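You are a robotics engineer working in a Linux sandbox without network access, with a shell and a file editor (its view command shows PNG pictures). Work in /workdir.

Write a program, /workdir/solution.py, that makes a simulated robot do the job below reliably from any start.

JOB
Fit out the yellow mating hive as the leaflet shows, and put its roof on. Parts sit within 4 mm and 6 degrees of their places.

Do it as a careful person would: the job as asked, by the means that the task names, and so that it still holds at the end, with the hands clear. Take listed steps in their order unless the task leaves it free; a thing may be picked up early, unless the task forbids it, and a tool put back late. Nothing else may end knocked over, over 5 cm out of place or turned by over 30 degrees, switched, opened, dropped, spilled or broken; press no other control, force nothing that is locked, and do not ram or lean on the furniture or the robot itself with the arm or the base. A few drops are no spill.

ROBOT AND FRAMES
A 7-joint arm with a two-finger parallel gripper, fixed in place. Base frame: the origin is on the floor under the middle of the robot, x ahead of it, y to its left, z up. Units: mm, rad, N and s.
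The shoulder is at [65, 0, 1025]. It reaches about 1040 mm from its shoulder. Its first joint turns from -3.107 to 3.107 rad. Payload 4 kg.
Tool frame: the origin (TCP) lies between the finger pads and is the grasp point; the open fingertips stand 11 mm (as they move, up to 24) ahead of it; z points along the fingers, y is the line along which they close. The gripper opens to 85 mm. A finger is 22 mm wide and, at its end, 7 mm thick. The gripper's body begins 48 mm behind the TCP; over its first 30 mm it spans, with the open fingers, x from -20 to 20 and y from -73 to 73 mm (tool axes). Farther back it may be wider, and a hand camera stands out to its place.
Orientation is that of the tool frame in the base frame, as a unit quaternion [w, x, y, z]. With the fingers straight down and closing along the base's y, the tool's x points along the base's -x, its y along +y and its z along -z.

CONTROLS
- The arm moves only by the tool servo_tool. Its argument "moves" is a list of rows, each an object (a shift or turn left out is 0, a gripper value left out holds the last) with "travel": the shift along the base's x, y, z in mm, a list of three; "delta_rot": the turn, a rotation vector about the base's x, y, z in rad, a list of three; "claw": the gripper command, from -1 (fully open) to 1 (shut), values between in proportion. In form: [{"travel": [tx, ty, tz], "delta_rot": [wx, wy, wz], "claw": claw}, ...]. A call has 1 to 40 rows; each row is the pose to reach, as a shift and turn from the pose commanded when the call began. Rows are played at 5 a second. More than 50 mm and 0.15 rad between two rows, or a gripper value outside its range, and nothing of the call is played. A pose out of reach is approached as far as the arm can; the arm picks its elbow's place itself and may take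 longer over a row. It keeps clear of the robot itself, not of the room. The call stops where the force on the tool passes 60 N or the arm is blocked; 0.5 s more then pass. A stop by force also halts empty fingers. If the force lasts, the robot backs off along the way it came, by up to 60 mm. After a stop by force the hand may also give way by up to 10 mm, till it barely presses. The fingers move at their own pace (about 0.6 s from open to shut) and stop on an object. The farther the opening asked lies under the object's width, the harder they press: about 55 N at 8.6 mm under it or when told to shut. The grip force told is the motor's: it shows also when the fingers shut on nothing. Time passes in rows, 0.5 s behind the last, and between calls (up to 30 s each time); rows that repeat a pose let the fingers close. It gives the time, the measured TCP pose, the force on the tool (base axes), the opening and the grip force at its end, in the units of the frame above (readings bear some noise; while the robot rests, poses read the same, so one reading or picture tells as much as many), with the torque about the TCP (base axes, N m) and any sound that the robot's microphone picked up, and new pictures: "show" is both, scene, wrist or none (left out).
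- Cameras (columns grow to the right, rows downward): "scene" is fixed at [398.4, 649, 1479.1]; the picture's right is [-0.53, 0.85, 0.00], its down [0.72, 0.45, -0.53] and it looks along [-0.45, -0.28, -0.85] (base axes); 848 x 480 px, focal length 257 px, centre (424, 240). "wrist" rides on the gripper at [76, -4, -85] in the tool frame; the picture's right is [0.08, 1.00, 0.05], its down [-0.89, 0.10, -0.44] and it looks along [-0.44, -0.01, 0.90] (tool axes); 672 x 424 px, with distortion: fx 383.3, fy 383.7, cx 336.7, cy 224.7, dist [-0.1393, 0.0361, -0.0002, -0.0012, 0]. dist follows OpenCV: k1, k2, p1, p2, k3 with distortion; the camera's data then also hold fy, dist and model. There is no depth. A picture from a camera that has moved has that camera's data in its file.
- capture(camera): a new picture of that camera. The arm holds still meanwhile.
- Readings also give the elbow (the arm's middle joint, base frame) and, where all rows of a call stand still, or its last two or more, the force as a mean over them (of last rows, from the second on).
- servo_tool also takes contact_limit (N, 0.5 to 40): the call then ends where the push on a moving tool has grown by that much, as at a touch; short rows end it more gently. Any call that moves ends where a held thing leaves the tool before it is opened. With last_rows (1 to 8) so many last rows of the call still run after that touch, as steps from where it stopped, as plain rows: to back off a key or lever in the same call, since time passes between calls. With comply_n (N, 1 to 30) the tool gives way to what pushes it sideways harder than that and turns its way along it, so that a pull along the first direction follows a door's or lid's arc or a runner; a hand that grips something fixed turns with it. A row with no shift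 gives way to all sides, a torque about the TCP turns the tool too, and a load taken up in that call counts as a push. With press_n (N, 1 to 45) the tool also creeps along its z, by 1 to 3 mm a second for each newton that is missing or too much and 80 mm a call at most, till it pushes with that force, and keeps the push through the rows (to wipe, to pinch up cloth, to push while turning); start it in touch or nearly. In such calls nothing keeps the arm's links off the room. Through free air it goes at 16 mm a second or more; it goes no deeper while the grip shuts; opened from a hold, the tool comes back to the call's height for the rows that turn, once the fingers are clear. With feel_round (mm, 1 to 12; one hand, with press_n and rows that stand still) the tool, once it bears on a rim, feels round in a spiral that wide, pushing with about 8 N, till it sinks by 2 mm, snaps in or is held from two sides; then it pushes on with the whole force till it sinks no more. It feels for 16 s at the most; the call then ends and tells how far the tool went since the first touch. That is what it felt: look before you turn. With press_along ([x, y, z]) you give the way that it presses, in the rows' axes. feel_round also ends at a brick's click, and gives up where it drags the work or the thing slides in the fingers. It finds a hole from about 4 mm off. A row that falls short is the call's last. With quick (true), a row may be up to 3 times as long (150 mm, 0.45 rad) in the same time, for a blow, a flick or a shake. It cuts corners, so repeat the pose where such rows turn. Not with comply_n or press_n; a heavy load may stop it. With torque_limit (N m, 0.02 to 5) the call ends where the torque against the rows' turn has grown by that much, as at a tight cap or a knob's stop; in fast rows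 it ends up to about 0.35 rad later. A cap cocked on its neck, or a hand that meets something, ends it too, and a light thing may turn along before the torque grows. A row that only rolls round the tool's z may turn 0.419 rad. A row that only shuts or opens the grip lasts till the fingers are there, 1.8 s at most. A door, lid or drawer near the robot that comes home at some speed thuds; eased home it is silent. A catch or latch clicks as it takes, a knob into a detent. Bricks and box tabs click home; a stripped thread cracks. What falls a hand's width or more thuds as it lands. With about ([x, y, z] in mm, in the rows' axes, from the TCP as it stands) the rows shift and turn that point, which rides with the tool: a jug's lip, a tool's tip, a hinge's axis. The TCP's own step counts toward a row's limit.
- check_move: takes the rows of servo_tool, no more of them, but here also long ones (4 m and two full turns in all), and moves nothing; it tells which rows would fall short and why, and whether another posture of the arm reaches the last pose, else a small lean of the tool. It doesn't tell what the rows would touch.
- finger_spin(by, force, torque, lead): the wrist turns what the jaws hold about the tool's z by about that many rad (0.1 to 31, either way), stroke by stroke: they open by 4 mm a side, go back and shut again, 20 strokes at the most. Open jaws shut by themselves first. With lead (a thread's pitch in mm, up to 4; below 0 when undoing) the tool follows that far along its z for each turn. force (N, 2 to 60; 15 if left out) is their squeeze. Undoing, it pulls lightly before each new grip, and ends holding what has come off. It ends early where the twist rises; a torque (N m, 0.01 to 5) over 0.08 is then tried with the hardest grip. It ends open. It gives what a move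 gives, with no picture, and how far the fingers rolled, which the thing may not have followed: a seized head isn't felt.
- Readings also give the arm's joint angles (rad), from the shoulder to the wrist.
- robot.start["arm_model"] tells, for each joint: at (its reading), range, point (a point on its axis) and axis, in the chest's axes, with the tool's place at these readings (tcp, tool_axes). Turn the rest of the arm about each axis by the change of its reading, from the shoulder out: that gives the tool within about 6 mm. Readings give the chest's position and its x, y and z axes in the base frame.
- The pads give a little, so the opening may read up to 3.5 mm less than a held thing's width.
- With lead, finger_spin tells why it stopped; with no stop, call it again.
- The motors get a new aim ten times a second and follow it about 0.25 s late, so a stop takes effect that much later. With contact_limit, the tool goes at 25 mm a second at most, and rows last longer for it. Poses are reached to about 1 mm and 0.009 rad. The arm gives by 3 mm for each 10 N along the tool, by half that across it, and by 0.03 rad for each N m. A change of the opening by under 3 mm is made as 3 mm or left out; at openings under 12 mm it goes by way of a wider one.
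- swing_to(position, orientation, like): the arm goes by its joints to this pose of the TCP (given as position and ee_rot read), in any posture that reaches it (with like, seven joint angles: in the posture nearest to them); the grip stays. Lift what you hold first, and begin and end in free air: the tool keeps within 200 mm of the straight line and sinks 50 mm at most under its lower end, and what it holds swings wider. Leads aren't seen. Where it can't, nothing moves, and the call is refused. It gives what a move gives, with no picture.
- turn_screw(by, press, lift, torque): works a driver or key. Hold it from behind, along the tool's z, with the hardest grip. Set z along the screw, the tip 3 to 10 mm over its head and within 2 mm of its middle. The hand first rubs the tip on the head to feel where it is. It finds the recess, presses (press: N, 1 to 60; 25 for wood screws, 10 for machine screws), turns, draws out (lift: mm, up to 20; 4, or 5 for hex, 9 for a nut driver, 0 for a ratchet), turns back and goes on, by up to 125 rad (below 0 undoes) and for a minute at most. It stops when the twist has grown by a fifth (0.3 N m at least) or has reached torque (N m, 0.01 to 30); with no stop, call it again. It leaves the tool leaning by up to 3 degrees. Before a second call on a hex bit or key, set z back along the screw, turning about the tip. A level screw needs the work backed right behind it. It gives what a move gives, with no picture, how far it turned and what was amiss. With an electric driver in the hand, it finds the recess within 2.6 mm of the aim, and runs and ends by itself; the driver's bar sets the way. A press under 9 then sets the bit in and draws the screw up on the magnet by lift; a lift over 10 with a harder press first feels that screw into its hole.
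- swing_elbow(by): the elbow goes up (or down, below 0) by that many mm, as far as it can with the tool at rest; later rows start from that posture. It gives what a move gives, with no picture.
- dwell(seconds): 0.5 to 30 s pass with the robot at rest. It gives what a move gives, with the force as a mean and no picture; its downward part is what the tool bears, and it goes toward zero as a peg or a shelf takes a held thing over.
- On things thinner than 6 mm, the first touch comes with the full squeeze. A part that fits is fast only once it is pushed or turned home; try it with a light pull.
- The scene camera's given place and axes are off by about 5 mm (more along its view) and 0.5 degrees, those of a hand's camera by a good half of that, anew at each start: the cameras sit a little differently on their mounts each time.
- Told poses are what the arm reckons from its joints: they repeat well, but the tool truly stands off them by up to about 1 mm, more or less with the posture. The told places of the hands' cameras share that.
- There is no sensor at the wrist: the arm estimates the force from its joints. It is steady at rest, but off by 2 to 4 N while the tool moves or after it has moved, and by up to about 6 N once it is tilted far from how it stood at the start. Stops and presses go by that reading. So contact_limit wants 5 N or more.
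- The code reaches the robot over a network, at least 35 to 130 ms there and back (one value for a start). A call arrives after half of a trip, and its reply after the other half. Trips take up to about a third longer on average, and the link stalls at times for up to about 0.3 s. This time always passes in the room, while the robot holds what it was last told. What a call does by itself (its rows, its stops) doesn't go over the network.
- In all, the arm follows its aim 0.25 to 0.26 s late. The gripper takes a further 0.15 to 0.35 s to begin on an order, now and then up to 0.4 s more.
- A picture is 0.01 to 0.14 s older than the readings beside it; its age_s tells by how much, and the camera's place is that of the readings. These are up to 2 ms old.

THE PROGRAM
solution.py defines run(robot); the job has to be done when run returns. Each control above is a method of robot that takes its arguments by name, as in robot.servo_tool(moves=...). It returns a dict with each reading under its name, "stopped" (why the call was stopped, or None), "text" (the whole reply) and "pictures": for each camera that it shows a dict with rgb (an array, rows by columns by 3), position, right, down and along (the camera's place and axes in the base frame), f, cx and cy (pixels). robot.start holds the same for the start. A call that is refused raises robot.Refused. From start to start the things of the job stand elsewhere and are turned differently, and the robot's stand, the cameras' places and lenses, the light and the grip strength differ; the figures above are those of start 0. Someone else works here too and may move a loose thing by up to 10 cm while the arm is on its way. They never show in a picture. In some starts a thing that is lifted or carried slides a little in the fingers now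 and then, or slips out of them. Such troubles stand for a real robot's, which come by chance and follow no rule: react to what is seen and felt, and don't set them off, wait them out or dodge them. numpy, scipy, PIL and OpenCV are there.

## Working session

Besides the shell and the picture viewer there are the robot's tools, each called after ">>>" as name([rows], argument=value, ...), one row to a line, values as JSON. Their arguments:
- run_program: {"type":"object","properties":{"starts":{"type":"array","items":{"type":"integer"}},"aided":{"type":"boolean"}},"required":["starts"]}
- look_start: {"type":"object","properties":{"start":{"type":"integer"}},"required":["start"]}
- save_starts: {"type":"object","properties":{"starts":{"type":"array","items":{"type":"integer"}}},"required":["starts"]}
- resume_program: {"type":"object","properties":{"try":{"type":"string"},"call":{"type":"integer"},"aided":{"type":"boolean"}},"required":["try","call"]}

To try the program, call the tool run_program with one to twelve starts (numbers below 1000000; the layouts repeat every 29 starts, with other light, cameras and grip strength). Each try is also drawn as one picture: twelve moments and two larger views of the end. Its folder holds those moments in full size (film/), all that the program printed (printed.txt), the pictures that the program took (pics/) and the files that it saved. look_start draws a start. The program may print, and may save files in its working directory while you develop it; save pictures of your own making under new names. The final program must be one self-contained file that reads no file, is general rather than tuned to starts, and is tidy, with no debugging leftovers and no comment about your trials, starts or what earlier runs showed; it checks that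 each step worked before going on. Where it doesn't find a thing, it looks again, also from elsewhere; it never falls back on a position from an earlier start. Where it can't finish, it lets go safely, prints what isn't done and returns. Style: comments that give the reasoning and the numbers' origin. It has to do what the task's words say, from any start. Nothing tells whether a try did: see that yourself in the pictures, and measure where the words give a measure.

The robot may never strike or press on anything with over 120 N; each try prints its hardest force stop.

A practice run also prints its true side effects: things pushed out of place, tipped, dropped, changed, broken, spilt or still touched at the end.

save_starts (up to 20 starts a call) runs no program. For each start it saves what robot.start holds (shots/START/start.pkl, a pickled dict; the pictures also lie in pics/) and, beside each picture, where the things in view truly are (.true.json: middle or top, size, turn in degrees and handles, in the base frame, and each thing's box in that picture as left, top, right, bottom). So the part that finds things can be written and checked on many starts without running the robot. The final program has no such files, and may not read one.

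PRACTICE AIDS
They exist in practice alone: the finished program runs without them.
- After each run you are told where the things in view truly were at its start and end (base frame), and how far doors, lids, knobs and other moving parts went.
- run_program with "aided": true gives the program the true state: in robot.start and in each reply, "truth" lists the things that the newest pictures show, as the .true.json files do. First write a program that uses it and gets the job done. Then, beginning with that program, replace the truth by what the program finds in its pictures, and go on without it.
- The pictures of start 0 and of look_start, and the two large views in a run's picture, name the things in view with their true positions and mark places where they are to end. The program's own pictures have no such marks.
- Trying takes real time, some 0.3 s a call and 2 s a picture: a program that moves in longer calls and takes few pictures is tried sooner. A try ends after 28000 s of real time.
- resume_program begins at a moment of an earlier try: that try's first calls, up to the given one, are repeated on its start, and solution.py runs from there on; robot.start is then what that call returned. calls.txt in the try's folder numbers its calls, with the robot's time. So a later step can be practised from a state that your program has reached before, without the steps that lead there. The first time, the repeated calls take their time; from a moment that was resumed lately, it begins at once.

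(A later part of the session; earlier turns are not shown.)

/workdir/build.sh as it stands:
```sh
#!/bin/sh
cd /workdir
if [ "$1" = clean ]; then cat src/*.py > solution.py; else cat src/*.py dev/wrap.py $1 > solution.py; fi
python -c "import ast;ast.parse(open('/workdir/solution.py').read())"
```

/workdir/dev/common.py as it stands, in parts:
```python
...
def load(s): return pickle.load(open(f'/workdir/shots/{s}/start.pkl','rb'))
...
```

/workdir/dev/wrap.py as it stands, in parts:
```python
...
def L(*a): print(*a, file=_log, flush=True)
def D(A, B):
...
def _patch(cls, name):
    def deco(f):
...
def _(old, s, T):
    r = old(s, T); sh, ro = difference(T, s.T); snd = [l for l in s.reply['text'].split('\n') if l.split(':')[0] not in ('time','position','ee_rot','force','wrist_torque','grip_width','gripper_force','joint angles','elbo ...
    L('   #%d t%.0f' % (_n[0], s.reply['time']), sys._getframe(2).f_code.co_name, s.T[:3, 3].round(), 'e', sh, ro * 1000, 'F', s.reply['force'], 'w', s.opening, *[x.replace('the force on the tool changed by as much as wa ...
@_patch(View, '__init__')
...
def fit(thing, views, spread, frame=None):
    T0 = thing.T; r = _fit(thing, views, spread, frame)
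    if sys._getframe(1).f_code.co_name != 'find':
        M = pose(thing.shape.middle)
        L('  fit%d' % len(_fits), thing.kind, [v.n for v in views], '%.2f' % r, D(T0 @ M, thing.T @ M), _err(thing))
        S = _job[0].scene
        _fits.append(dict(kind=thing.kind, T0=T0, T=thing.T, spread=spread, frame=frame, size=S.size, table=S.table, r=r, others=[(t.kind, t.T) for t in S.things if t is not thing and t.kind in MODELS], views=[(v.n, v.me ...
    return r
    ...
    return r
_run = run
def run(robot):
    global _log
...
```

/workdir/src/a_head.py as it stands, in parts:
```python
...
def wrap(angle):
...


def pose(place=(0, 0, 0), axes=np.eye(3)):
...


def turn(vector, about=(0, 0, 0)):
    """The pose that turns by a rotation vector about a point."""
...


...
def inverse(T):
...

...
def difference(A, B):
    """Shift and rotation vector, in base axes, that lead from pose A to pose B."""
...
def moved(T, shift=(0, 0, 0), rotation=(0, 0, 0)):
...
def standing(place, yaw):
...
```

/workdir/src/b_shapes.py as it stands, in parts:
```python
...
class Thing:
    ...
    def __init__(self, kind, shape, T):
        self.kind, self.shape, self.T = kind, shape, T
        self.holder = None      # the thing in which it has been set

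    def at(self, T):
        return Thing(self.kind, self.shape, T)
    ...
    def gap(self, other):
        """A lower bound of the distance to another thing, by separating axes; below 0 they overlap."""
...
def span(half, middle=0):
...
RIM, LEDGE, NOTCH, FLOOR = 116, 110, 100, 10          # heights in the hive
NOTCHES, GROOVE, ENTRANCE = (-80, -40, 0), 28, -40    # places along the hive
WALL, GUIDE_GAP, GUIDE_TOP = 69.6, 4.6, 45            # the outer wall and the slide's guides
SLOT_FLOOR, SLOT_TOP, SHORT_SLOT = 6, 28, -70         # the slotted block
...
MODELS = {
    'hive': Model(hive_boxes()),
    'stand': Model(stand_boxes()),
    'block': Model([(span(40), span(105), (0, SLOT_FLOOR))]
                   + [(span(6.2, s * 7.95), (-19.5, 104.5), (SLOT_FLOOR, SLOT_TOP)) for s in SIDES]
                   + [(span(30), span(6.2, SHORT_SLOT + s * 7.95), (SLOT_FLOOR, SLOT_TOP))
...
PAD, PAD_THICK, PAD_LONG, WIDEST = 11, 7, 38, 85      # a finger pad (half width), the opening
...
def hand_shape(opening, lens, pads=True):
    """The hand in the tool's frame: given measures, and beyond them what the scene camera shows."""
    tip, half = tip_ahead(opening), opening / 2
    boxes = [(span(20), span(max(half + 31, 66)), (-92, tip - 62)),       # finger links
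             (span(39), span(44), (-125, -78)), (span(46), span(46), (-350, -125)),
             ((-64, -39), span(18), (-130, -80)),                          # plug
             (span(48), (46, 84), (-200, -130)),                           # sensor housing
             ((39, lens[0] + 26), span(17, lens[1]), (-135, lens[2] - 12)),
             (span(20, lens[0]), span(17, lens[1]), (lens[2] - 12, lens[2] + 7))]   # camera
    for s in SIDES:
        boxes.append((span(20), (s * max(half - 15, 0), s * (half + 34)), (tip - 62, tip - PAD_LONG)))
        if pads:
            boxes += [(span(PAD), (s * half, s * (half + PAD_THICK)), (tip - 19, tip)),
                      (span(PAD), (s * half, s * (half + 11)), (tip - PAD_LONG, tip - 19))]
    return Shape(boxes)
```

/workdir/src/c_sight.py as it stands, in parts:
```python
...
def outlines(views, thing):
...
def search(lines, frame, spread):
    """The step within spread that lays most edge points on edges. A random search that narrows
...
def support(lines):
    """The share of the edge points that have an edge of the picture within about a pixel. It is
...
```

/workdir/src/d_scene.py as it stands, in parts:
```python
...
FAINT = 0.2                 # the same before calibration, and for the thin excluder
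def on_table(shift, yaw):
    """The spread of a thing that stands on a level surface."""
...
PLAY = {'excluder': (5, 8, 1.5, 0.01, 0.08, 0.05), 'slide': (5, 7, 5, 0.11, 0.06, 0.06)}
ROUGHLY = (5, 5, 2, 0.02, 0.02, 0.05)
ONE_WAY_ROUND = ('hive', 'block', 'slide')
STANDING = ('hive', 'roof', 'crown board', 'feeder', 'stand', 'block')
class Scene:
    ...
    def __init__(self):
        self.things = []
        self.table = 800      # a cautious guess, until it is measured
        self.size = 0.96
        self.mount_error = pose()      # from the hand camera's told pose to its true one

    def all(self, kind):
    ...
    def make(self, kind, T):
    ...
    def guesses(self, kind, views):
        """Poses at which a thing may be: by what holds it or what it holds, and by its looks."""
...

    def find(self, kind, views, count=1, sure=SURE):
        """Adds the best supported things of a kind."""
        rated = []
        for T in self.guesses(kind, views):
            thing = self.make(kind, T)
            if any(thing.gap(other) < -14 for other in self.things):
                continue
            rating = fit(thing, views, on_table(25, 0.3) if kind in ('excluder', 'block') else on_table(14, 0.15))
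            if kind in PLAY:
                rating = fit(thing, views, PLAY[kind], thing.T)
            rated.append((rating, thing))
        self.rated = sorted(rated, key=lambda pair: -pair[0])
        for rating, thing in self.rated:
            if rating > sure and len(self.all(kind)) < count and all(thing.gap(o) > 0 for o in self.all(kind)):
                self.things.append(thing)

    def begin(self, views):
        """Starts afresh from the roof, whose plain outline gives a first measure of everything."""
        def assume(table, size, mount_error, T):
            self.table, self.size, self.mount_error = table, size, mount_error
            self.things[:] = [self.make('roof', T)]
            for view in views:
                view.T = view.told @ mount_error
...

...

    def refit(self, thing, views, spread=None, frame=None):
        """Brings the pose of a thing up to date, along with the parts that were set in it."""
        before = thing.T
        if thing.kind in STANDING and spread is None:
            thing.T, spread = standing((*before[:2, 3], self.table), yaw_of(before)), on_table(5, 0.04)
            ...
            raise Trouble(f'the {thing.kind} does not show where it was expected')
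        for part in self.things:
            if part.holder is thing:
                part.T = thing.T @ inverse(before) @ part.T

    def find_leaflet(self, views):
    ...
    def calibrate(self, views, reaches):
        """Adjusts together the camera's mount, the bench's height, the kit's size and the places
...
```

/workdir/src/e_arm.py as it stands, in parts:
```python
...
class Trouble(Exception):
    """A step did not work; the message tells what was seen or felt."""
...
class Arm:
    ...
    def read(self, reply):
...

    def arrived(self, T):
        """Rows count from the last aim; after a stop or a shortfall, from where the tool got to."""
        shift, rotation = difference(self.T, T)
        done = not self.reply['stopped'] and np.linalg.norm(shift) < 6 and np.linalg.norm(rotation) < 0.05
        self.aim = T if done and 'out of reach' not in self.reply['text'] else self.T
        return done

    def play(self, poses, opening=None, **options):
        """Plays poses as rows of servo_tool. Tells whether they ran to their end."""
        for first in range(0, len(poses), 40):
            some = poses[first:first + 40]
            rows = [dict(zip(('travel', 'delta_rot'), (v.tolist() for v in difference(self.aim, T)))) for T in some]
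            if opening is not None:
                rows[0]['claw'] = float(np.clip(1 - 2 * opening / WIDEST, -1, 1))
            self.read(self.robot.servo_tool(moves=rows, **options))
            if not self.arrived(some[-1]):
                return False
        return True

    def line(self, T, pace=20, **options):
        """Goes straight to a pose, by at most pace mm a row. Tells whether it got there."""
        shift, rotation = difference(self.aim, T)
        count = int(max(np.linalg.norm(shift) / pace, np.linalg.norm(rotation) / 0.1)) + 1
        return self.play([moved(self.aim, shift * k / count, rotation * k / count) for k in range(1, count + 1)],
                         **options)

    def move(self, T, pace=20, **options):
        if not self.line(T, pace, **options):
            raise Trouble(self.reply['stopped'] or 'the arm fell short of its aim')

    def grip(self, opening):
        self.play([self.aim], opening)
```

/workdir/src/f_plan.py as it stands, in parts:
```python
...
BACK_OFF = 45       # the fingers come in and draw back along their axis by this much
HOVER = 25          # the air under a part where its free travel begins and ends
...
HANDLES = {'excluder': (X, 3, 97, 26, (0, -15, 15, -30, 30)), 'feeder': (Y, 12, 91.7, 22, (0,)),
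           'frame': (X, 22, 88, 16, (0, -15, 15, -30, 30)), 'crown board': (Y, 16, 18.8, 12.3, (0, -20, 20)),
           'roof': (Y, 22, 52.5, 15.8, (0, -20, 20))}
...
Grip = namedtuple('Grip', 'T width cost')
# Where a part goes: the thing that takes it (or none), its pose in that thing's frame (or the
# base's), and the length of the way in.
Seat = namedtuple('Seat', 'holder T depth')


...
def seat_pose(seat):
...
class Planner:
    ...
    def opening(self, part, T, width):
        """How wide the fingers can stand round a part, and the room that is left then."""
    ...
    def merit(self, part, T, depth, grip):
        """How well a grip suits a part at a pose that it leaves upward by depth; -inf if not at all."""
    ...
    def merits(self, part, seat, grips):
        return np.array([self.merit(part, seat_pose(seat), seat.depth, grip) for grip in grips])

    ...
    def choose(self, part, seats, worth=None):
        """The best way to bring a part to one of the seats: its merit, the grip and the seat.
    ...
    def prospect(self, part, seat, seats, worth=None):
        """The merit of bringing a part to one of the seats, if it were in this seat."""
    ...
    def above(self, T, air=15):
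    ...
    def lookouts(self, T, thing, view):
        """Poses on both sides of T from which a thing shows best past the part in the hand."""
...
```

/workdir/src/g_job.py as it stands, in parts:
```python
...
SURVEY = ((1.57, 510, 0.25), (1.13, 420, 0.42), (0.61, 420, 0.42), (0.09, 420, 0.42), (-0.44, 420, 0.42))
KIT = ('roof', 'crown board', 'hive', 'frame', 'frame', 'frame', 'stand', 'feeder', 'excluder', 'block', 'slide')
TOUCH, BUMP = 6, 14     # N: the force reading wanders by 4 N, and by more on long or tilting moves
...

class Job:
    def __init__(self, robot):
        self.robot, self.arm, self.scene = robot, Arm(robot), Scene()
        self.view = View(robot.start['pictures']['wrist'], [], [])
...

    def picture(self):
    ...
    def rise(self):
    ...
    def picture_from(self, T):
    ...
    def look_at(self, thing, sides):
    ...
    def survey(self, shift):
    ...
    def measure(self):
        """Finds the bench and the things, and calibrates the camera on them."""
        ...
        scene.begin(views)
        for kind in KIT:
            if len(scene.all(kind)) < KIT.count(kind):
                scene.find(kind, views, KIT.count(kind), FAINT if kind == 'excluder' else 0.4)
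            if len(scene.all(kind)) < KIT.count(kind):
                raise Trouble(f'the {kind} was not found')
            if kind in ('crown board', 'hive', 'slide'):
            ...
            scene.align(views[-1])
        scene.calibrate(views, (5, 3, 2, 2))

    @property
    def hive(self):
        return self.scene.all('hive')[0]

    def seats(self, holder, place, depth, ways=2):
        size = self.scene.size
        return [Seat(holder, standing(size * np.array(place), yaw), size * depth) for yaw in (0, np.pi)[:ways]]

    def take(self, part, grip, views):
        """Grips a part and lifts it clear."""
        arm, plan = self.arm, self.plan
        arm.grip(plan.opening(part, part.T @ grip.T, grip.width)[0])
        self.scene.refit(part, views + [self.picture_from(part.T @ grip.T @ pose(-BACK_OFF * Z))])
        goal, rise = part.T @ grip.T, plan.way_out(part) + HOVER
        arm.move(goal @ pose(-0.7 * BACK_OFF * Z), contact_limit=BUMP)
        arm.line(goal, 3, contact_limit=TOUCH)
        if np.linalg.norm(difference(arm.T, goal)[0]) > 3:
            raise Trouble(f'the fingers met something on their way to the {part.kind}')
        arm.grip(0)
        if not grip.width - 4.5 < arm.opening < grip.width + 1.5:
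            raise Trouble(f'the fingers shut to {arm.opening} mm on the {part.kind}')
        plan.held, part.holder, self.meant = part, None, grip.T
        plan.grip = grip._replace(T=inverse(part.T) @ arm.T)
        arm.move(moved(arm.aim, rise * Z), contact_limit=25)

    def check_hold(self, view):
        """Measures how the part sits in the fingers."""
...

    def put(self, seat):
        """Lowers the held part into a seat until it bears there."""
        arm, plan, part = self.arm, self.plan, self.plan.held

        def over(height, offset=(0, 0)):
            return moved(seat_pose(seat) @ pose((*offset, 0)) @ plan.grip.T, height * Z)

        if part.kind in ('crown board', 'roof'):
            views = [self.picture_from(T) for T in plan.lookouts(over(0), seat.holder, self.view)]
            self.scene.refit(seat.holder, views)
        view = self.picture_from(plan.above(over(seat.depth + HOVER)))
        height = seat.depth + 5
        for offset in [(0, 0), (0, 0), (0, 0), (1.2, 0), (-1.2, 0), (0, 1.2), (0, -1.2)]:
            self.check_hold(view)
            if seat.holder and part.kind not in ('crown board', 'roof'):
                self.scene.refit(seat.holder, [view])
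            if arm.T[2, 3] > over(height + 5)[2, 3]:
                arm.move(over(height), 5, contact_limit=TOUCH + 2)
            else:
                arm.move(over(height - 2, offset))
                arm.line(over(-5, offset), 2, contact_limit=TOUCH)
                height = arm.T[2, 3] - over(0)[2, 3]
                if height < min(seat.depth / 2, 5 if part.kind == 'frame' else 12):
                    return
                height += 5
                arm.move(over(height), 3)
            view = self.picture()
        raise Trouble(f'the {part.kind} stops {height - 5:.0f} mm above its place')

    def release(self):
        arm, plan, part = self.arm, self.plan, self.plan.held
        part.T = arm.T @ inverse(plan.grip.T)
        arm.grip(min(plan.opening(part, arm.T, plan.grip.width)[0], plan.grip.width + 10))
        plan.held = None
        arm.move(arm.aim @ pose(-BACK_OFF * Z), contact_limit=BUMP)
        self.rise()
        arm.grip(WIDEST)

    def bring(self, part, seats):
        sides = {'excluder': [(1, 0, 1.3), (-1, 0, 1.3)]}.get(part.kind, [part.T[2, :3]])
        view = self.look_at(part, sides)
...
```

View /workdir/v/a.png

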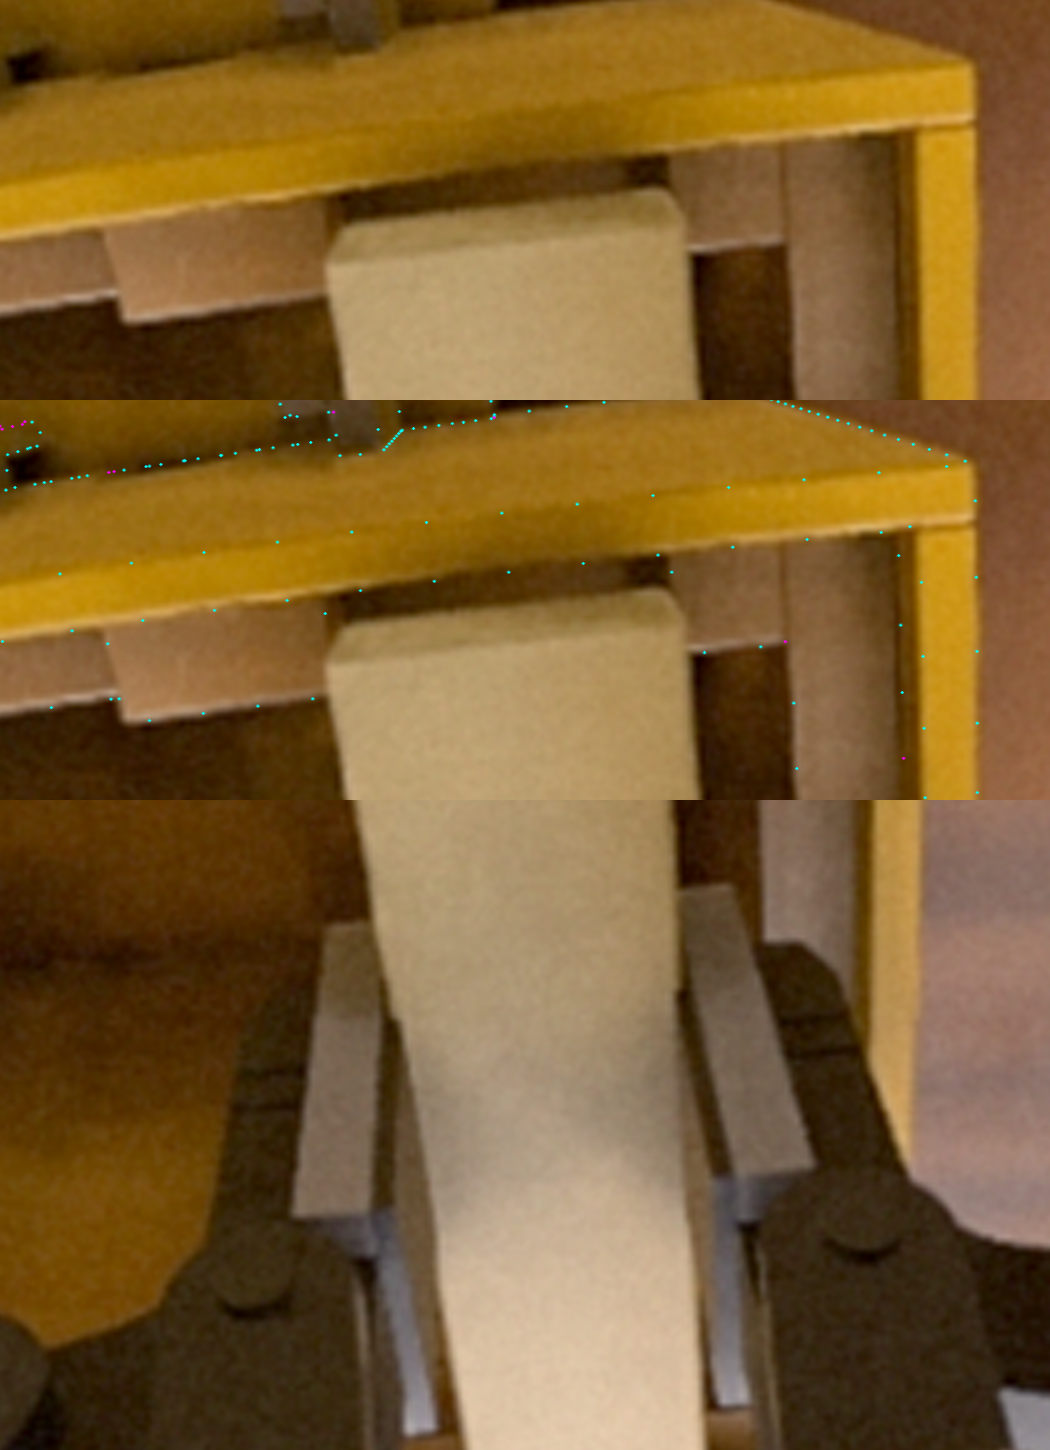

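```bash
cd /workdir && python - <<'E'
p='src/b_shapes.py'; s=open(p).read()
s=s.replace('''            boxes += [(span(PAD), (s * half, s * (half + PAD_THICK)), (tip - 19, tip)),
                      (span(PAD), (s * half, s * (half + 11)), (tip - PAD_LONG, tip - 19))]''',
'''            boxes += [(span(PAD), (s * half, s * (half + PAD_THICK)), (tip - PAD_LONG, tip)),
                      (span(8), (s * half, s * (half + 13)), (tip - PAD_LONG, tip - 5.5))]     # its backing''')
open(p,'w').write(s)

p='src/e_arm.py'; s=open(p).read()
i=s.index("    def arrived(self, T):")
s=s[:i]+'''    def arrived(self, T):
        """Rows count from the last aim; after a stop or a shortfall, from where the tool got to."""
        shift, rotation = difference(self.T, T)
        done = not self.reply['stopped'] and np.linalg.norm(shift) < 6 and np.linalg.norm(rotation) < 0.05
        self.aim = T if done and 'out of reach' not in self.reply['text'] else self.T
        return done

    def line(self, T, pace=20, **options):
        """Goes straight to a pose, by at most pace mm a row. Tells whether it got there."""
        start = self.aim
        shift, rotation = difference(start, T)
        count = int(max(np.linalg.norm(shift) / pace, np.linalg.norm(rotation) / 0.1)) + 1
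        for shares in np.array_split(np.arange(1, count + 1) / count, (count + 39) // 40):
            poses = [moved(start, share * shift, share * rotation) for share in shares]
            rows = [{'travel': travel.tolist(), 'delta_rot': turning.tolist()}
                    for travel, turning in (difference(self.aim, T) for T in poses)]
            self.read(self.robot.servo_tool(moves=rows, **options))
            if not self.arrived(poses[-1]):
                if "on the row's line" in self.reply['text']:
                    share = difference(start, self.T)[0] @ shift / max(shift @ shift, 1)
                    self.aim = moved(start, share * shift, share * rotation)
                return False
        return True

    def move(self, T, pace=20, **options):
        if not self.line(T, pace, **options):
            raise Trouble(self.reply['stopped'] or 'the arm fell short of its aim')

    def grip(self, opening):
        self.read(self.robot.servo_tool(moves=[{'claw': float(np.clip(1 - 2 * opening / WIDEST, -1, 1))}]))
        self.arrived(self.aim)
'''
open(p,'w').write(s)

p='src/f_plan.py'; s=open(p).read()
s=s.replace("'frame': (X, 22, 88, 16,","'frame': (X, 22, 88, 11,")
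s=s.replace('''# Where a part goes: the thing that takes it (or none), its pose in that thing's frame (or the
# base's), and the length of the way in.
Seat = namedtuple('Seat', 'holder T depth')
''','''# Where a part goes: the thing that takes it (or none) and its pose in that thing's frame (or the
# base's); the length of the way in; the height under which it is past every edge that could catch
# it; its play along its x and y; and the height from which it has to sink in by itself.
Seat = namedtuple('Seat', 'holder T depth home play drop', defaults=(0, 6, (0, 0), 0))
''')
s=s.replace("self.merit(part, seat_pose(seat), seat.depth, grip)","self.merit(part, moved(seat_pose(seat), seat.drop * Z), seat.depth, grip)")
s+='''
    def clearings(self, part):
        """Seats on the bare bench for a part, lying as it does now but turned any way."""
        places = [(a + b) / 2 for a, b in itertools.combinations_with_replacement(self.scene.bench, 2)]
        others = [thing for thing in self.scene.things if thing is not part]

        def laid_at(place, yaw=0):
            return moved(turn(yaw * Z, part.middle) @ part.T, (place - part.middle) * (1, 1, 0))

        def freedom(place):
            far = np.linalg.norm((place - self.arm.shoulder)[:2])     # the hand can lean most at mid reach
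            return min([90] + [part.at(laid_at(place)).gap(other) for other in others]) - 0.2 * abs(far - 620)

        chosen = []
        for place in sorted(places, key=freedom, reverse=True):
            if len(chosen) < 4 and all(np.linalg.norm(place - other) > 90 for other in chosen):
                chosen.append(place)
        poses = [laid_at(place, yaw) for place in chosen for yaw in np.arange(12) * np.pi / 6]
        return [Seat(None, T) for T in poses if all(part.at(T).gap(other) > 15 for other in others)]

    def next_move(self, part, seats, slots):
        """The grip and the seat that bring a part nearer to its place. Where no one grip suits
        both ends, it is stood up in a slot on the way, and before that perhaps laid down anew."""
        _, grip, seat = self.choose(part, seats)
        if not grip and slots:
            worth = [self.prospect(part, slot, seats) for slot in slots]
            _, grip, seat = self.choose(part, slots, worth)
            if not grip and max(worth) > -np.inf:
                spots = self.clearings(part)
                _, grip, seat = self.choose(part, spots, [self.prospect(part, spot, slots, worth) for spot in spots])
        if not grip:
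            raise Trouble(f'no grip on the {part.kind} is in reach')
        return grip, seat
'''
open(p,'w').write(s)

p='src/d_scene.py'; s=open(p).read()
s=s.replace('''        self.size = 0.96
''','''        self.bench = []       # places at which there is bench, as things stood there
        self.size = 0.96
''',1)
i=s.index("    def find(self"); j=s.index("    def begin(")
s=s[:i]+'''    def find(self, things, views):
        """Moves things of one kind to the best supported poses. Tells whether all were found."""
        kind, rated = things[0].kind, []
        self.things[:] = [thing for thing in self.things if thing not in things]
        for T in [thing.T for thing in things] + list(self.guesses(kind, views)):
            trial = self.make(kind, T)
            if any(trial.gap(other) < -14 for other in self.things if other.found):
                continue
            rating = fit(trial, views, on_table(25, 0.3) if kind in ('excluder', 'block') else on_table(14, 0.15))
            if kind in PLAY:
                rating = fit(trial, views, PLAY[kind], trial.T)
            if rating > (FAINT if kind == 'excluder' else 0.4):
                rated.append((rating, trial))
        for thing in things:
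            thing.found = bool(rated)
            if rated:
                thing.T = max(rated, key=lambda pair: pair[0])[1].T
                rated = [(rating, trial) for rating, trial in rated if trial.gap(thing) > 0]
        self.things += things
        return all(thing.found for thing in things)

'''+s[j:]
s=s.replace("if thing.kind in STANDING and spread is None:","if thing.kind in STANDING and spread is None and abs(before[2, 3] - self.table) < 4:")
s=s.replace('''        for part in self.things:
            if part.holder is thing:
                part.T = thing.T @ inverse(before) @ part.T
''','''        self.carry_along(thing, before)

    def carry_along(self, holder, before):
        for part in self.things:
            if part.holder is holder:
                part.T = holder.T @ inverse(before) @ part.T
''')
s=s.replace("ROUGHLY = (5, 5, 2, 0.02, 0.02, 0.05)","ROUGHLY = (4, 4, 5, 0.04, 0.04, 0.04)")
open(p,'w').write(s)
p='src/b_shapes.py'; s=open(p).read()
s=s.replace('''        self.holder = None      # the thing in which it has been set
''','''        self.holder = None      # the thing in which it has been set
        self.found = True       # else the pose is no more than a guess
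''')
open(p,'w').write(s)

p='src/g_job.py'; s=open(p).read()
s=s.replace('''        for kind in KIT:
            if len(scene.all(kind)) < KIT.count(kind):
                scene.find(kind, views, KIT.count(kind), FAINT if kind == 'excluder' else 0.4)
            if len(scene.all(kind)) < KIT.count(kind):
                raise''','''        for kind in KIT[1:]:
            if not scene.find([scene.make(kind, pose()) for _ in range(3 if kind == 'frame' else 1)], views):
                raise''').replace("'frame', 'frame', 'frame',","'frame',")
s=s.replace('''        scene.calibrate(views, (5, 3, 2, 2))
''','''        scene.calibrate(views, (5, 3, 2, 2))
        scene.bench = [thing.middle for thing in scene.things if thing.kind in MODELS]
        if min(support(outlines([view], hive)) for view in views[-3:]) < 0.5:
            raise Trouble('the hive does not show at one place in all pictures')

    def take_stock(self):
        """Clears the hand, and finds anew all that is neither held nor fitted."""
        arm, plan, scene = self.arm, self.plan, self.scene
        if plan.held:
            arm.grip(0)
            plan.held.T = arm.T @ inverse(plan.grip.T)
            if arm.opening < plan.grip.width / 2:
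                plan.held = None
        self.rise()
        if not plan.held:
            arm.grip(WIDEST)
        views = self.survey(0)
        sought = [thing for thing in scene.things if thing.kind in KIT and thing is not plan.held and not thing.holder]
        for thing in sought:
            thing.found = False
        for kind in KIT:
            things = [thing for thing in sought if thing.kind == kind]
            if things:
                before = things[0].T
                scene.find(things, views)
                scene.carry_along(things[0], before)
''')
i=s.index("    def seats(self"); j=s.index("    def take(self")
s=s[:i]+'''    def seats(self, holder, place, depth, home, play, drop=0, ways=2):
        size = self.scene.size
        return [Seat(holder, standing(size * np.array(place), yaw), size * depth, size * home, play, drop)
                for yaw in (0, np.pi)[:ways]]

'''+s[j:]
i=s.index("    def put(self")
s=s[:i]+'''    def put(self, seat):
        """Lowers the held part into a seat until it bears there. Where it is caught on the way,
        it is lifted a little, looked at again and tried a little to one side."""
        arm, plan, part = self.arm, self.plan, self.plan.held
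        wide = part.kind in ('crown board', 'roof')       # these hide the hive below them

        def over(height, offset=(0, 0)):
            return moved(seat_pose(seat) @ pose((*offset, 0)) @ plan.grip.T, height * Z)

        def look():
            view = self.picture()
            self.check_hold(view)
            if seat.holder and not wide:
                self.scene.refit(seat.holder, [view])

        if wide and seat.holder:
            self.scene.refit(seat.holder, [self.picture_from(T) for T in plan.lookouts(over(0), seat.holder, self.view)])
        aside = (0, -4 if part.kind == 'slide' and seat.holder is self.hive else 0)    # off the wall
        self.travel(plan.above(over(seat.depth + HOVER, aside)))
        look()
        height = seat.depth
        arm.move(over(height + 8, aside), contact_limit=BUMP)
        for offset in np.array(FEELING) * seat.play:
            look()
            arm.line(over(height + 4, offset), 2, contact_limit=TOUCH) and arm.line(over(-6, offset), 2, contact_limit=TOUCH)
            if arm.opening < plan.grip.width / 2:
                raise Trouble(f'the {part.kind} has left the fingers')
            height = arm.T[2, 3] - over(0)[2, 3]
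            if height < seat.home:
                return
            arm.move(moved(arm.aim, 7 * Z), 3)
        raise Trouble(f'the {part.kind} stops {height:.0f} mm above its place')

    def release(self):
        arm, plan, part = self.arm, self.plan, self.plan.held
        arm.grip(min(plan.opening(part, arm.T, plan.grip.width)[0], plan.grip.width + 10))
        plan.held = None
        arm.move(arm.aim @ pose(-BACK_OFF * Z), contact_limit=BUMP)
        self.rise()
        arm.grip(WIDEST)

    def inspect(self, part):
        """Looks at a part from close by, and at the hive if the part is on it."""
        fitted = part.gap(self.hive) < 3
        sides = {'excluder': [(1, 0, 1.3), (-1, 0, 1.3)]}.get(part.kind, [part.T[2, :3]])
        if part.kind == 'slide' and part.T[2, 2] > 0.9 or part.kind == 'roof' and fitted:
            sides = [(0, -1, 1)] if part.kind == 'slide' else [(Z - self.hive.T[:3, 1]) @ part.T[:3, :3]]
        view = self.look_at(part, sides)
        if fitted:
            self.scene.refit(self.hive, [view])
        self.scene.refit(part, [view])
        return view

    def install(self, kind, seats, slots=()):
        """Gets a part into one of its seats, and ends only when it has been seen there."""
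        def off(part):
            """The larger of the distance and the angle to the seat, as a share of the 4 mm and 6 degrees allowed."""
            middle = pose(part.shape.middle)
            errors = [np.linalg.norm(difference(seat_pose(seat) @ middle, part.T @ middle), axis=1) for seat in seats]
            return (errors / np.array([4, np.radians(6)])).max(1).min()

        troubles = 0
        for _ in range(8):
            try:
                if not self.plan.held:
                    part = min((thing for thing in self.scene.all(kind) if not thing.holder), key=off)
                    view = self.inspect(part)
                    if off(part) < 0.9:
                        part.holder = self.hive
                        return
                    grip, seat = self.plan.next_move(part, seats, slots)
                    self.take(part, grip, [view])
                self.put(seat)
                part.T = seat_pose(seat)
                self.release()
            except Trouble:
                troubles += 1
                if troubles > 1:
                    raise
                self.take_stock()
        raise Trouble(f'the {kind} does not stay in its place')

    def work(self):
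        try:
            self.measure()
        except Trouble:
            self.measure()
        hive, block = self.hive, self.scene.all('block')[0]
        self.install('excluder', self.seats(hive, (GROOVE, 0, FLOOR), RIM - FLOOR, 12, (1, 1.5)))
        self.install('feeder', self.seats(hive, (68, 0, FLOOR), RIM - FLOOR, 12, (2, 2)))
        for x in NOTCHES:
            self.install('frame', self.seats(hive, (x, 0, NOTCH - 78), RIM - NOTCH + 78, 8.3, (1, 1), drop=7))
        self.install('slide', self.seats(hive, (ENTRANCE, -WALL - GUIDE_GAP / 2, FLOOR), GUIDE_TOP - FLOOR, 8, (1.5, 0.8), ways=1),
                     self.seats(block, (0, SHORT_SLOT, SLOT_FLOOR), SLOT_TOP - SLOT_FLOOR, 10, (1, 0.5)))
        self.install('crown board', self.seats(hive, (0, 0, LEDGE), RIM - LEDGE, 3, (1.5, 1.5)))
        self.install('roof', self.seats(hive, (0, 0, 100), 16, 8, (1.5, 1.5)))


def run(robot):
    try:
        Job(robot).work()
    except Trouble as trouble:
        print(f'Not done: {trouble}')
'''
s=s.replace('''

class Job:''','''# Offsets at which a part is tried in its seat, in units of its play.
FEELING = ((0, 0), (0, 0), (0, 1), (0, -1), (1, 0), (-1, 0), (1, 1), (-1, -1), (1, -1), (-1, 1), (0, 2), (0, -2),
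           (2, 0), (-2, 0))


class Job:''')
open(p,'w').write(s)
p='dev/wrap.py'; s=open(p).read()
s=s.replace("!= 'find':","not in ('find','begin','check_hold'):").replace("sys._getframe(2).f_code.co_name, s.T","sys._getframe(2).f_code.co_name, s.T")
s=s.replace('''_run = run
''','''@_patch(Scene, 'find')
def _(old, s, things, views):
    T = [t.middle for t in things]; r = old(s, things, views)
    L('  find', things[0].kind, r, *['%.2f %s%s' % (support(outlines(views, t)), t.middle, ' moved %.0f' % min(np.linalg.norm(t.middle - m) for m in T) if T[0][2] > 300 else '') for t in things]); return r
@_patch(Job, 'check_hold')
def _(old, s, v):
    G = s.plan.grip.T; old(s, v); L('  hold', D(G, s.plan.grip.T), 'total', D(s.meant, s.plan.grip.T))
_run = run
''')
open(p,'w').write(s)
E
./build.sh; cat > dev/lg.sh <<'E'
#!/bin/sh
# short summary of runs: lg.sh 016
for d in /workdir/runs/$1_*; do echo "== $(basename $d)"; python3 - $d <<'P'
import sys,re
out=[]
for l in open(sys.argv[1]+'/log.txt'):
    l=l.strip()
    if l.startswith('INSTALL'): out.append('|'+l.split()[1][:5])
    elif l.startswith('choose') and 'lean' in l: out.append('>%s(%s,%s)'%(l.split()[-1][:1],l.split()[1],l.split('lean')[1].split()[0]))
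    elif 'TOUCH' in l: out.append('t%.1f'%(float(re.search(r'e \[(.*?)\]',l).group(1).split()[2])-6))
    elif l.startswith('TROUBLE'): out.append('!!'+l[8:110]+'!!')
    elif l.startswith('#') and not re.search(r'w [\d.]+$',l): out.append('<'+l.split(' w ')[1][:90]+'>')
    elif l.startswith('hold'):
        v=[float(x) for x in re.findall(r'-?[\d.]+',l)][:6]
        if max(map(abs,v[:3]))>1.8 or max(map(abs,v[3:]))>1.5: out.append('hold'+l.split(']')[0][4:]+']')
    elif l.startswith('find') and ('False' in l or re.search(r'moved \d\d',l)): out.append(l)
    elif l.startswith('END') or 'Error' in l: out.append(l)
print(*out)
P
done
E
chmod +x dev/lg.sh
```

```text
(no output)
```

>>> run_program(starts=[0,1,2,3,4,5], aided=true)

```text
start 0: the program ran to its end; ended at 2 s after 2 calls; force stops 0; side effects: none; picture: runs/016_start0/film.png
truly, at the start (base frame, mm): hive body middle [354.0, 497.0, 800.0], turned -60.0 degrees; wax frame middle [109.0, 611.0, 808.0], turned 155.0 degrees; wax frame middle [158.0, 589.0, 808.0], turned 155.0 degrees; wax frame middle [206.0, 567.0, 808.0], turned 155.0 degrees; queen excluder middle [137.0, 821.0, 796.0], turned -35.0 degrees; entrance slide middle [-52.0, 607.0, 747.0], turned 53.0 degrees; fondant feeder middle [688.0, 114.0, 788.0], turned -15.0 degrees; crown board middle [518.0, 184.0, 753.0], turned 140.0 degrees; hive roof middle [609.0, 362.0, 769.0], turned -38.0 degrees; frame stand middle [158.0, 589.0, 794.0], turned -25.0 degrees
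truly, at the end (base frame, mm): hive body middle [354.0, 497.0, 800.0], turned -60.0 degrees; wax frame middle [109.0, 611.0, 808.0], turned 155.0 degrees; wax frame middle [158.0, 589.0, 808.0], turned 155.0 degrees; wax frame middle [206.0, 567.0, 808.0], turned 155.0 degrees; queen excluder middle [137.0, 821.0, 796.0], turned -35.0 degrees; entrance slide middle [-52.0, 607.0, 747.0], turned 53.0 degrees; fondant feeder middle [688.0, 114.0, 788.0], turned -15.0 degrees; crown board middle [518.0, 184.0, 753.0], turned 140.0 degrees; hive roof middle [609.0, 362.0, 769.0], turned -38.0 degrees; frame stand middle [158.0, 589.0, 794.0], turned -25.0 degrees
Not done: the arm refused a swing: it found no way there; nothing moved

start 1: the program ran to its end; ended at 524 s after 271 calls; force stops 0; side effects: nuc crown is still touched; picture: runs/016_start1/film.png
truly, at the start (base frame, mm): hive body middle [510.0, 257.0, 796.0], turned 123.0 degrees; wax frame middle [291.0, 443.0, 804.0], turned 119.0 degrees; wax frame middle [318.0, 395.0, 804.0], turned 119.0 degrees; wax frame middle [345.0, 347.0, 804.0], turned 119.0 degrees; queen excluder middle [365.0, 574.0, 792.0], turned -88.0 degrees; entrance slide middle [183.0, 483.0, 741.0], turned -157.0 degrees; fondant feeder middle [835.0, -249.0, 784.0], turned 155.0 degrees; crown board middle [589.0, -74.0, 747.0], turned -59.0 degrees; hive roof middle [780.0, 34.0, 764.0], turned 20.0 degrees; frame stand middle [318.0, 395.0, 790.0], turned -61.0 degrees; mating hive leaflet middle [753.0, 445.0, 879.0], turned -62.0 degrees
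truly, at the end (base frame, mm): hive body middle [510.0, 257.0, 796.0], turned 123.0 degrees; wax frame middle [497.0, 248.0, 803.0], turned 123.0 degrees; wax frame middle [519.0, 215.0, 803.0], turned 124.0 degrees; wax frame middle [542.0, 182.0, 803.0], turned 123.0 degrees; queen excluder middle [482.0, 272.0, 796.0], turned -57.0 degrees; fondant feeder middle [460.0, 305.0, 794.0], turned -57.0 degrees; crown board middle [589.0, -74.0, 747.0], turned -58.0 degrees; hive roof middle [780.0, 34.0, 764.0], turned 20.0 degrees
Not done: the fingers shut to 18.1 mm on the crown board

start 2: the program ran to its end; ended at 319 s after 146 calls; force stops 0; side effects: none; picture: runs/016_start2/film.png
truly, at the start (base frame, mm): hive body middle [300.0, 349.0, 798.0], turned 40.0 degrees; wax frame middle [135.0, 539.0, 805.0], turned 126.0 degrees; wax frame middle [166.0, 495.0, 805.0], turned 126.0 degrees; wax frame middle [198.0, 452.0, 805.0], turned 126.0 degrees; queen excluder middle [116.0, 743.0, 794.0], turned -57.0 degrees; entrance slide middle [-37.0, 580.0, 744.0], turned -131.0 degrees; fondant feeder middle [640.0, -11.0, 786.0], turned -145.0 degrees; crown board middle [495.0, 151.0, 750.0], turned -72.0 degrees; hive roof middle [680.0, 297.0, 767.0], turned 139.0 degrees; frame stand middle [166.0, 495.0, 792.0], turned -54.0 degrees
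truly, at the end (base frame, mm): hive body middle [300.0, 349.0, 798.0], turned 40.0 degrees; wax frame middle [135.0, 539.0, 805.0], turned 126.0 degrees; wax frame middle [166.0, 495.0, 805.0], turned 126.0 degrees; wax frame middle [231.0, 309.0, 805.0], turned -139.0 degrees; queen excluder middle [312.0, 378.0, 798.0], turned -139.0 degrees; entrance slide middle [-37.0, 580.0, 744.0], turned -131.0 degrees; fondant feeder middle [341.0, 403.0, 796.0], turned -140.0 degrees; crown board middle [495.0, 151.0, 750.0], turned -72.0 degrees; hive roof middle [680.0, 297.0, 767.0], turned 139.0 degrees; mating hive leaflet middle [452.0, 625.0, 872.0], turned -33.0 degrees; frame stand middle [166.0, 495.0, 792.0], turned -54.0 degrees; slotted block middle [81.0, 721.0, 755.0], turned -57.0 degrees
Not done: the frame does not show where it was expected

start 3: the program ran to its end; ended at 233 s after 110 calls; force stops 0; side effects: nuc frame is still touched; picture: runs/016_start3/film.png
truly, at the start (base frame, mm): hive body middle [400.0, 400.0, 788.0], turned 38.0 degrees; wax frame middle [142.0, 567.0, 796.0], turned 128.0 degrees; wax frame middle [176.0, 524.0, 796.0], turned 128.0 degrees; wax frame middle [209.0, 482.0, 796.0], turned 128.0 degrees; queen excluder middle [90.0, 645.0, 785.0], turned -53.0 degrees; fondant feeder middle [771.0, -6.0, 777.0], turned 42.0 degrees; crown board middle [502.0, 94.0, 741.0], turned 125.0 degrees; hive roof middle [741.0, 298.0, 758.0], turned 38.0 degrees; frame stand middle [176.0, 524.0, 782.0], turned -52.0 degrees; slotted block middle [57.0, 621.0, 745.0], turned -53.0 degrees; mating hive leaflet middle [535.0, 689.0, 864.0], turned -36.0 degrees
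truly, at the end (base frame, mm): hive body middle [400.0, 400.0, 788.0], turned 39.0 degrees; wax frame middle [142.0, 566.0, 796.0], turned 128.0 degrees; wax frame middle [176.0, 524.0, 796.0], turned 128.0 degrees; wax frame middle [321.0, 377.0, 888.0], turned 38.0 degrees; queen excluder middle [412.0, 430.0, 789.0], turned -141.0 degrees; fondant feeder middle [443.0, 453.0, 786.0], turned 39.0 degrees; crown board middle [502.0, 94.0, 741.0], turned 125.0 degrees; hive roof middle [741.0, 298.0, 758.0], turned 38.0 degrees; frame stand middle [176.0, 524.0, 782.0], turned -52.0 degrees; mating hive leaflet middle [535.0, 689.0, 864.0], turned -36.0 degrees; slotted block middle [57.0, 621.0, 745.0], turned -53.0 degrees
Not done: the frame does not show where it was expected

start 4: the program ran to its end; ended at 288 s after 135 calls; force stops 0; side effects: nuc frame is still touched; picture: runs/016_start4/film.png
truly, at the start (base frame, mm): hive body middle [592.0, 181.0, 793.0], turned -11.0 degrees; wax frame middle [426.0, 473.0, 801.0], turned 91.0 degrees; wax frame middle [427.0, 421.0, 801.0], turned 91.0 degrees; wax frame middle [428.0, 370.0, 801.0], turned 91.0 degrees; queen excluder middle [497.0, 615.0, 790.0], turned -63.0 degrees; entrance slide middle [614.0, 461.0, 742.0], turned -12.0 degrees; fondant feeder middle [540.0, -251.0, 782.0], turned 9.0 degrees; crown board middle [525.0, -79.0, 748.0], turned -80.0 degrees; hive roof middle [750.0, -119.0, 764.0], turned -57.0 degrees
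truly, at the end (base frame, mm): hive body middle [591.0, 181.0, 793.0], turned -11.0 degrees; wax frame middle [426.0, 473.0, 801.0], turned 91.0 degrees; wax frame middle [460.0, -189.0, 1111.0], turned 64.0 degrees; wax frame middle [521.0, 210.0, 801.0], turned -11.0 degrees; queen excluder middle [621.0, 190.0, 794.0], turned -11.0 degrees; entrance slide middle [614.0, 461.0, 742.0], turned -12.0 degrees; fondant feeder middle [658.0, 184.0, 792.0], turned -11.0 degrees; crown board middle [525.0, -79.0, 748.0], turned -80.0 degrees; hive roof middle [750.0, -119.0, 764.0], turned -57.0 degrees
Not done: the arm refused a swing: it found no way there; nothing moved

start 5: the program ran to its end; ended at 354 s after 160 calls; force stops 0; side effects: none; picture: runs/016_start5/film.png
truly, at the start (base frame, mm): hive body middle [438.0, 539.0, 795.0], turned 24.0 degrees; wax frame middle [100.0, 585.0, 803.0], turned 139.0 degrees; wax frame middle [141.0, 549.0, 803.0], turned 139.0 degrees; wax frame middle [182.0, 513.0, 803.0], turned 139.0 degrees; queen excluder middle [58.0, 722.0, 791.0], turned -48.0 degrees; entrance slide middle [276.0, 607.0, 741.0], turned -98.0 degrees; fondant feeder middle [724.0, 15.0, 783.0], turned 111.0 degrees; crown board middle [496.0, 202.0, 747.0], turned -41.0 degrees; hive roof middle [747.0, 246.0, 764.0], turned -41.0 degrees; frame stand middle [141.0, 549.0, 789.0], turned -41.0 degrees
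truly, at the end (base frame, mm): hive body middle [437.0, 539.0, 795.0], turned 24.0 degrees; wax frame middle [431.0, 553.0, 802.0], turned -156.0 degrees; wax frame middle [395.0, 536.0, 802.0], turned 24.0 degrees; wax frame middle [359.0, 520.0, 802.0], turned 25.0 degrees; queen excluder middle [456.0, 563.0, 795.0], turned 24.0 degrees; entrance slide middle [276.0, 607.0, 741.0], turned -98.0 degrees; fondant feeder middle [492.0, 581.0, 793.0], turned -156.0 degrees; crown board middle [496.0, 202.0, 747.0], turned -41.0 degrees; hive roof middle [747.0, 246.0, 764.0], turned -41.0 degrees; frame stand middle [141.0, 549.0, 789.0], turned -41.0 degrees; slotted block middle [26.0, 695.0, 751.0], turned -49.0 degrees; mating hive leaflet middle [635.0, 707.0, 878.0], turned -42.0 degrees
Not done: no grip on the slide is in reach
```

```bash
cd /workdir; dev/lg.sh 016; for s in 2 3 4; do grep -B4 -m1 TROUBLE runs/016_start$s/log.txt | cut -c1-150; done; grep -A14 "INSTALL crown" runs/016_start1/log.txt | grep -v swing | cut -c1-150; python -c "
import pickle
for s in range(6): print(pickle.load(open(f'/workdir/runs/016_start{s}/start.pickle','rb'))['joint angles'])"; tail -5 runs/016_start4/log.txt | cut -c1-150
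```

```text
== 016_start0
<85.3 stops so far: 1 stopped: the arm was blocked (arm near the robot's body)> !!the arm was blocked (arm near the robot's body); the commanded pose is now the measured one!! !!the arm refused a swing: it found no way there; nothing moved!! END real 1 cpu 1 calls 1
== 016_start1
|exclu >h(229,0) t935.0 t935.0 t935.0 t934.0 t934.0 t934.0 t934.0 t934.0 t934.0 t934.0 t934.0 t838.0 |feede >h(159,21) t838.0 |frame >h(197,0) t860.0 |frame >h(210,0) t854.0 |frame >h(207,0) t854.0 |slide >b(428,55) t816.0 >h(213,10) t866.0 t866.0 t831.0 |crown >h(229,0) !!the fingers shut to 18.1 mm on the crown board!! <85.1 heard: thud> >h(229,0) !!the fingers shut to 18.1 mm on the crown board!! END real 424 cpu 41 calls 271
== 016_start2
|exclu >h(162,21) t843.0 |feede >h(223,0) <0.0 stopped in row 3: the held thing left the tool> !!stopped in row 3: the held thing left the tool; the commanded pose is now the measured one!! find frame True 0.54 [ 366.6  429.3  803.7] moved 171 0.51 [ 133.9  539.6  804. ] moved 5 0.50 [ 197.3  452.5  803.8] moved 4 find feeder True 0.56 [634.6  -1.9 785.1] moved 63 >h(223,0) t837.0 |frame >h(195,0) t860.0 |frame >h(159,0) !!the frame does not show where it was expected!! >h(170,0) !!the frame does not show where it was expected!! END real 274 cpu 54 calls 146
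== 016_start3
|exclu >h(229,0) t835.0 |feede >h(201,7) hold [1.3 -0.3 -5.8 | 0.2 -0.5 -0.0] t834.0 |frame >h(196,0) <0.0 stopped in row 2: the held thing left the tool> !!stopped in row 2: the held thing left the tool; the commanded pose is now the measured one!! find frame True 0.71 [ 142.1  567.2  795. ] moved 3 0.63 [ 175.5  524.6  795.4] moved 2 0.54 [ 208.2  482.7  795.1] moved 22 >h(196,0) hold [-4.8 -0.6 -2.0 | -0.0 -6.1 0.1] hold [-4.1 -0.2 -1.6 | 0.1 -2.6 -0.1] t930.0 !!the frame does not show where it was expected!! END real 198 cpu 38 calls 110
== 016_start4
|exclu >h(189,14) t837.0 |feede >h(224,0) t837.0 |frame >h(195,0) t855.0 |frame >h(209,0) hold [-2.7 -0.4 -1.8 | -0.2 -7.8 -0.0] hold [1.0 0.0 0.3 | 0.0 1.8 0.0] t933.0 hold [-3.4 -0.1 -1.0 | 0.0 -2.4 -0.1] t931.0 hold [-3.7 0.0 -0.4 | -0.0 -1.9 0.1] t931.0 !!the frame does not show where it was expected!! !!the arm refused a swing: it found no way there; nothing moved!! END real 255 cpu 41 calls 134
== 016_start5
|exclu >h(191,14) hold [-0.1 -0.1 0.1 | -0.0 1.6 -0.0] t837.0 |feede >h(182,14) t835.0 |frame >h(197,0) t858.0 |frame >h(210,0) t853.0 |frame >h(189,14) t854.0 |slide !!no grip on the slide is in reach!! !!no grip on the slide is in reach!! END real 305 cpu 54 calls 160
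   #58 t139 grip [640. -12. 833.] e [-0.  -0.   0.1] [ 3.  -2.9 -2.8] F [1.9, -1.9, 0.9] w 11.6
   #59 t141 line [640. -11. 858.] e [ 0.1  0.3 -0.1] [ 3.  -2.9 -2.8] F [2.2, -1.3, -4.0] w 11.6
PUT cpu 25
   #60 t143 line [640. -12. 895.] e [  0.1  -0.  -68.6] [ 3.6 -4.8 -2.8] F [0.8, -1.1, -0.2] w 0.0 stopped in row 3: the held thing left the tool
TROUBLE stopped in row 3: the held thing left the tool; the commanded pose is now the measured one
   #74 t164 line [ 209.  482.  884.] e [ 0.4  0.2  0.5] [ 2.  -4.2 -0.7] F [-0.5, -0.9, 0.1] w 37.4
   #75 t167 line [ 209.  482.  852.] e [ 0.  -0.2 -0.4] [-0.5 -2.9 -0.7] F [0.3, -2.6, -1.9] w 37.4
   #76 t168 grip [ 209.  482.  852.] e [ 0.  -0.1 -0.1] [-0.5 -2.9 -0.7] F [0.3, -2.5, -1.5] w 21.7
   #77 t169 line [ 209.  482.  873.] e [  0.1  -0.5 -83.7] [-0.5 -2.9 -0.7] F [0.1, 0.1, -1.1] w 0.0 stopped in row 2: the held thing left the tool
TROUBLE stopped in row 2: the held thing left the tool; the commanded pose is now the measured one
   #118 t255 line [ 560.  211.  942.] e [ 0.1 -0.4  0.1] [-1.5  3.9 -0.1] F [0.8, -1.5, -0.2] w 20.8
   #119 t257 line [ 559.  211.  937.] e [-0.  -0.9 39.6] [ 5.5  1.7  1.1] F [0.5, 0.3, 0.6] w 20.8 stopped in row 6: TOUCH
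   #120 t258 line [ 560.  212.  944.] e [ 0.2  0.3 -0.2] [ 5.5  1.5  4. ] F [-1.0, -1.0, 0.2] w 20.8
  fit34 frame [121] 0.24 [-0.0 -0.0 0.0 | 0.0 -0.0 -0.0] ERR -2.4,-22.6,-5.2/-0.6 tilt 11
TROUBLE the frame does not show where it was expected
INSTALL crown board cpu 31
  fit80 crown board [241] 0.87 [0.5 -0.1 0.3 | 0.0 -0.0 -0.0] ERR -0.5,0.1,-0.0/0.4 tilt 0
  choose 229 [  0.    0.   30.5] lean 0 w 16 hive
TAKE crown board cpu 32
   #242 t454 grip [577. -98. 920.] e [ 0.2 -0.1  0.2] [-0.4  0.   1.9] F [0.4, 0.5, 0.0] w 40.3
   #244 t461 line [588. -74. 813.] e [-0.1 -0.2  0. ] [ 1.8 -1.1  0.4] F [-0.1, -0.2, 0.5] w 40.3
  fit81 crown board [241, 245] 0.84 [-0.0 0.1 0.2 | 0.0 0.0 -0.0] ERR -0.5,0.0,-0.1/0.4 tilt 0
   #246 t463 line [589. -74. 799.] e [ 0.3  0.3 -0.2] [ 1.9 -1.1  0.5] F [0.1, -0.3, 0.9] w 40.3
   #247 t466 line [588. -74. 768.] e [-0.3  0.4  0. ] [ 1.9 -1.1  0.5] F [1.0, 0.6, -0.4] w 40.3
   #248 t467 grip [588. -74. 768.] e [-0.2  0.3  0.3] [ 1.9 -1.1  0.5] F [2.2, 0.2, 0.0] w 18.1
TROUBLE the fingers shut to 18.1 mm on the crown board
TAKE_STOCK cpu 32
   #249 t472 line [588. -74. 892.] e [-0.2 -0.   0.1] [ 1.9 -1.1  0.5] F [-0.2, -0.2, -1.3] w 18.1
[1.573, 0.19, -0.234, 1.585, 0.045, 1.37, 1.33]
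[-0.136, 0.447, -0.812, 1.419, 0.323, 1.412, 2.464]
[0.613, 0.188, -0.15, 1.484, 0.028, 1.47, 2.377]
[1.087, 0.367, 0.0, 1.449, -0.002, 1.325, 2.053]
[-0.009, 0.246, 0.672, 1.47, -0.152, 1.478, -2.461]
[1.035, 0.283, -0.038, 1.429, 0.01, 1.431, 2.068]
  find block True 0.74 [ 461.5  598.3  752.9] moved 0
  find slide True 0.74 [ 614.6  461.2  743.9] moved 5
PUT cpu 41
TROUBLE the arm refused a swing: it found no way there; nothing moved
END real 255 cpu 41 calls 134
```

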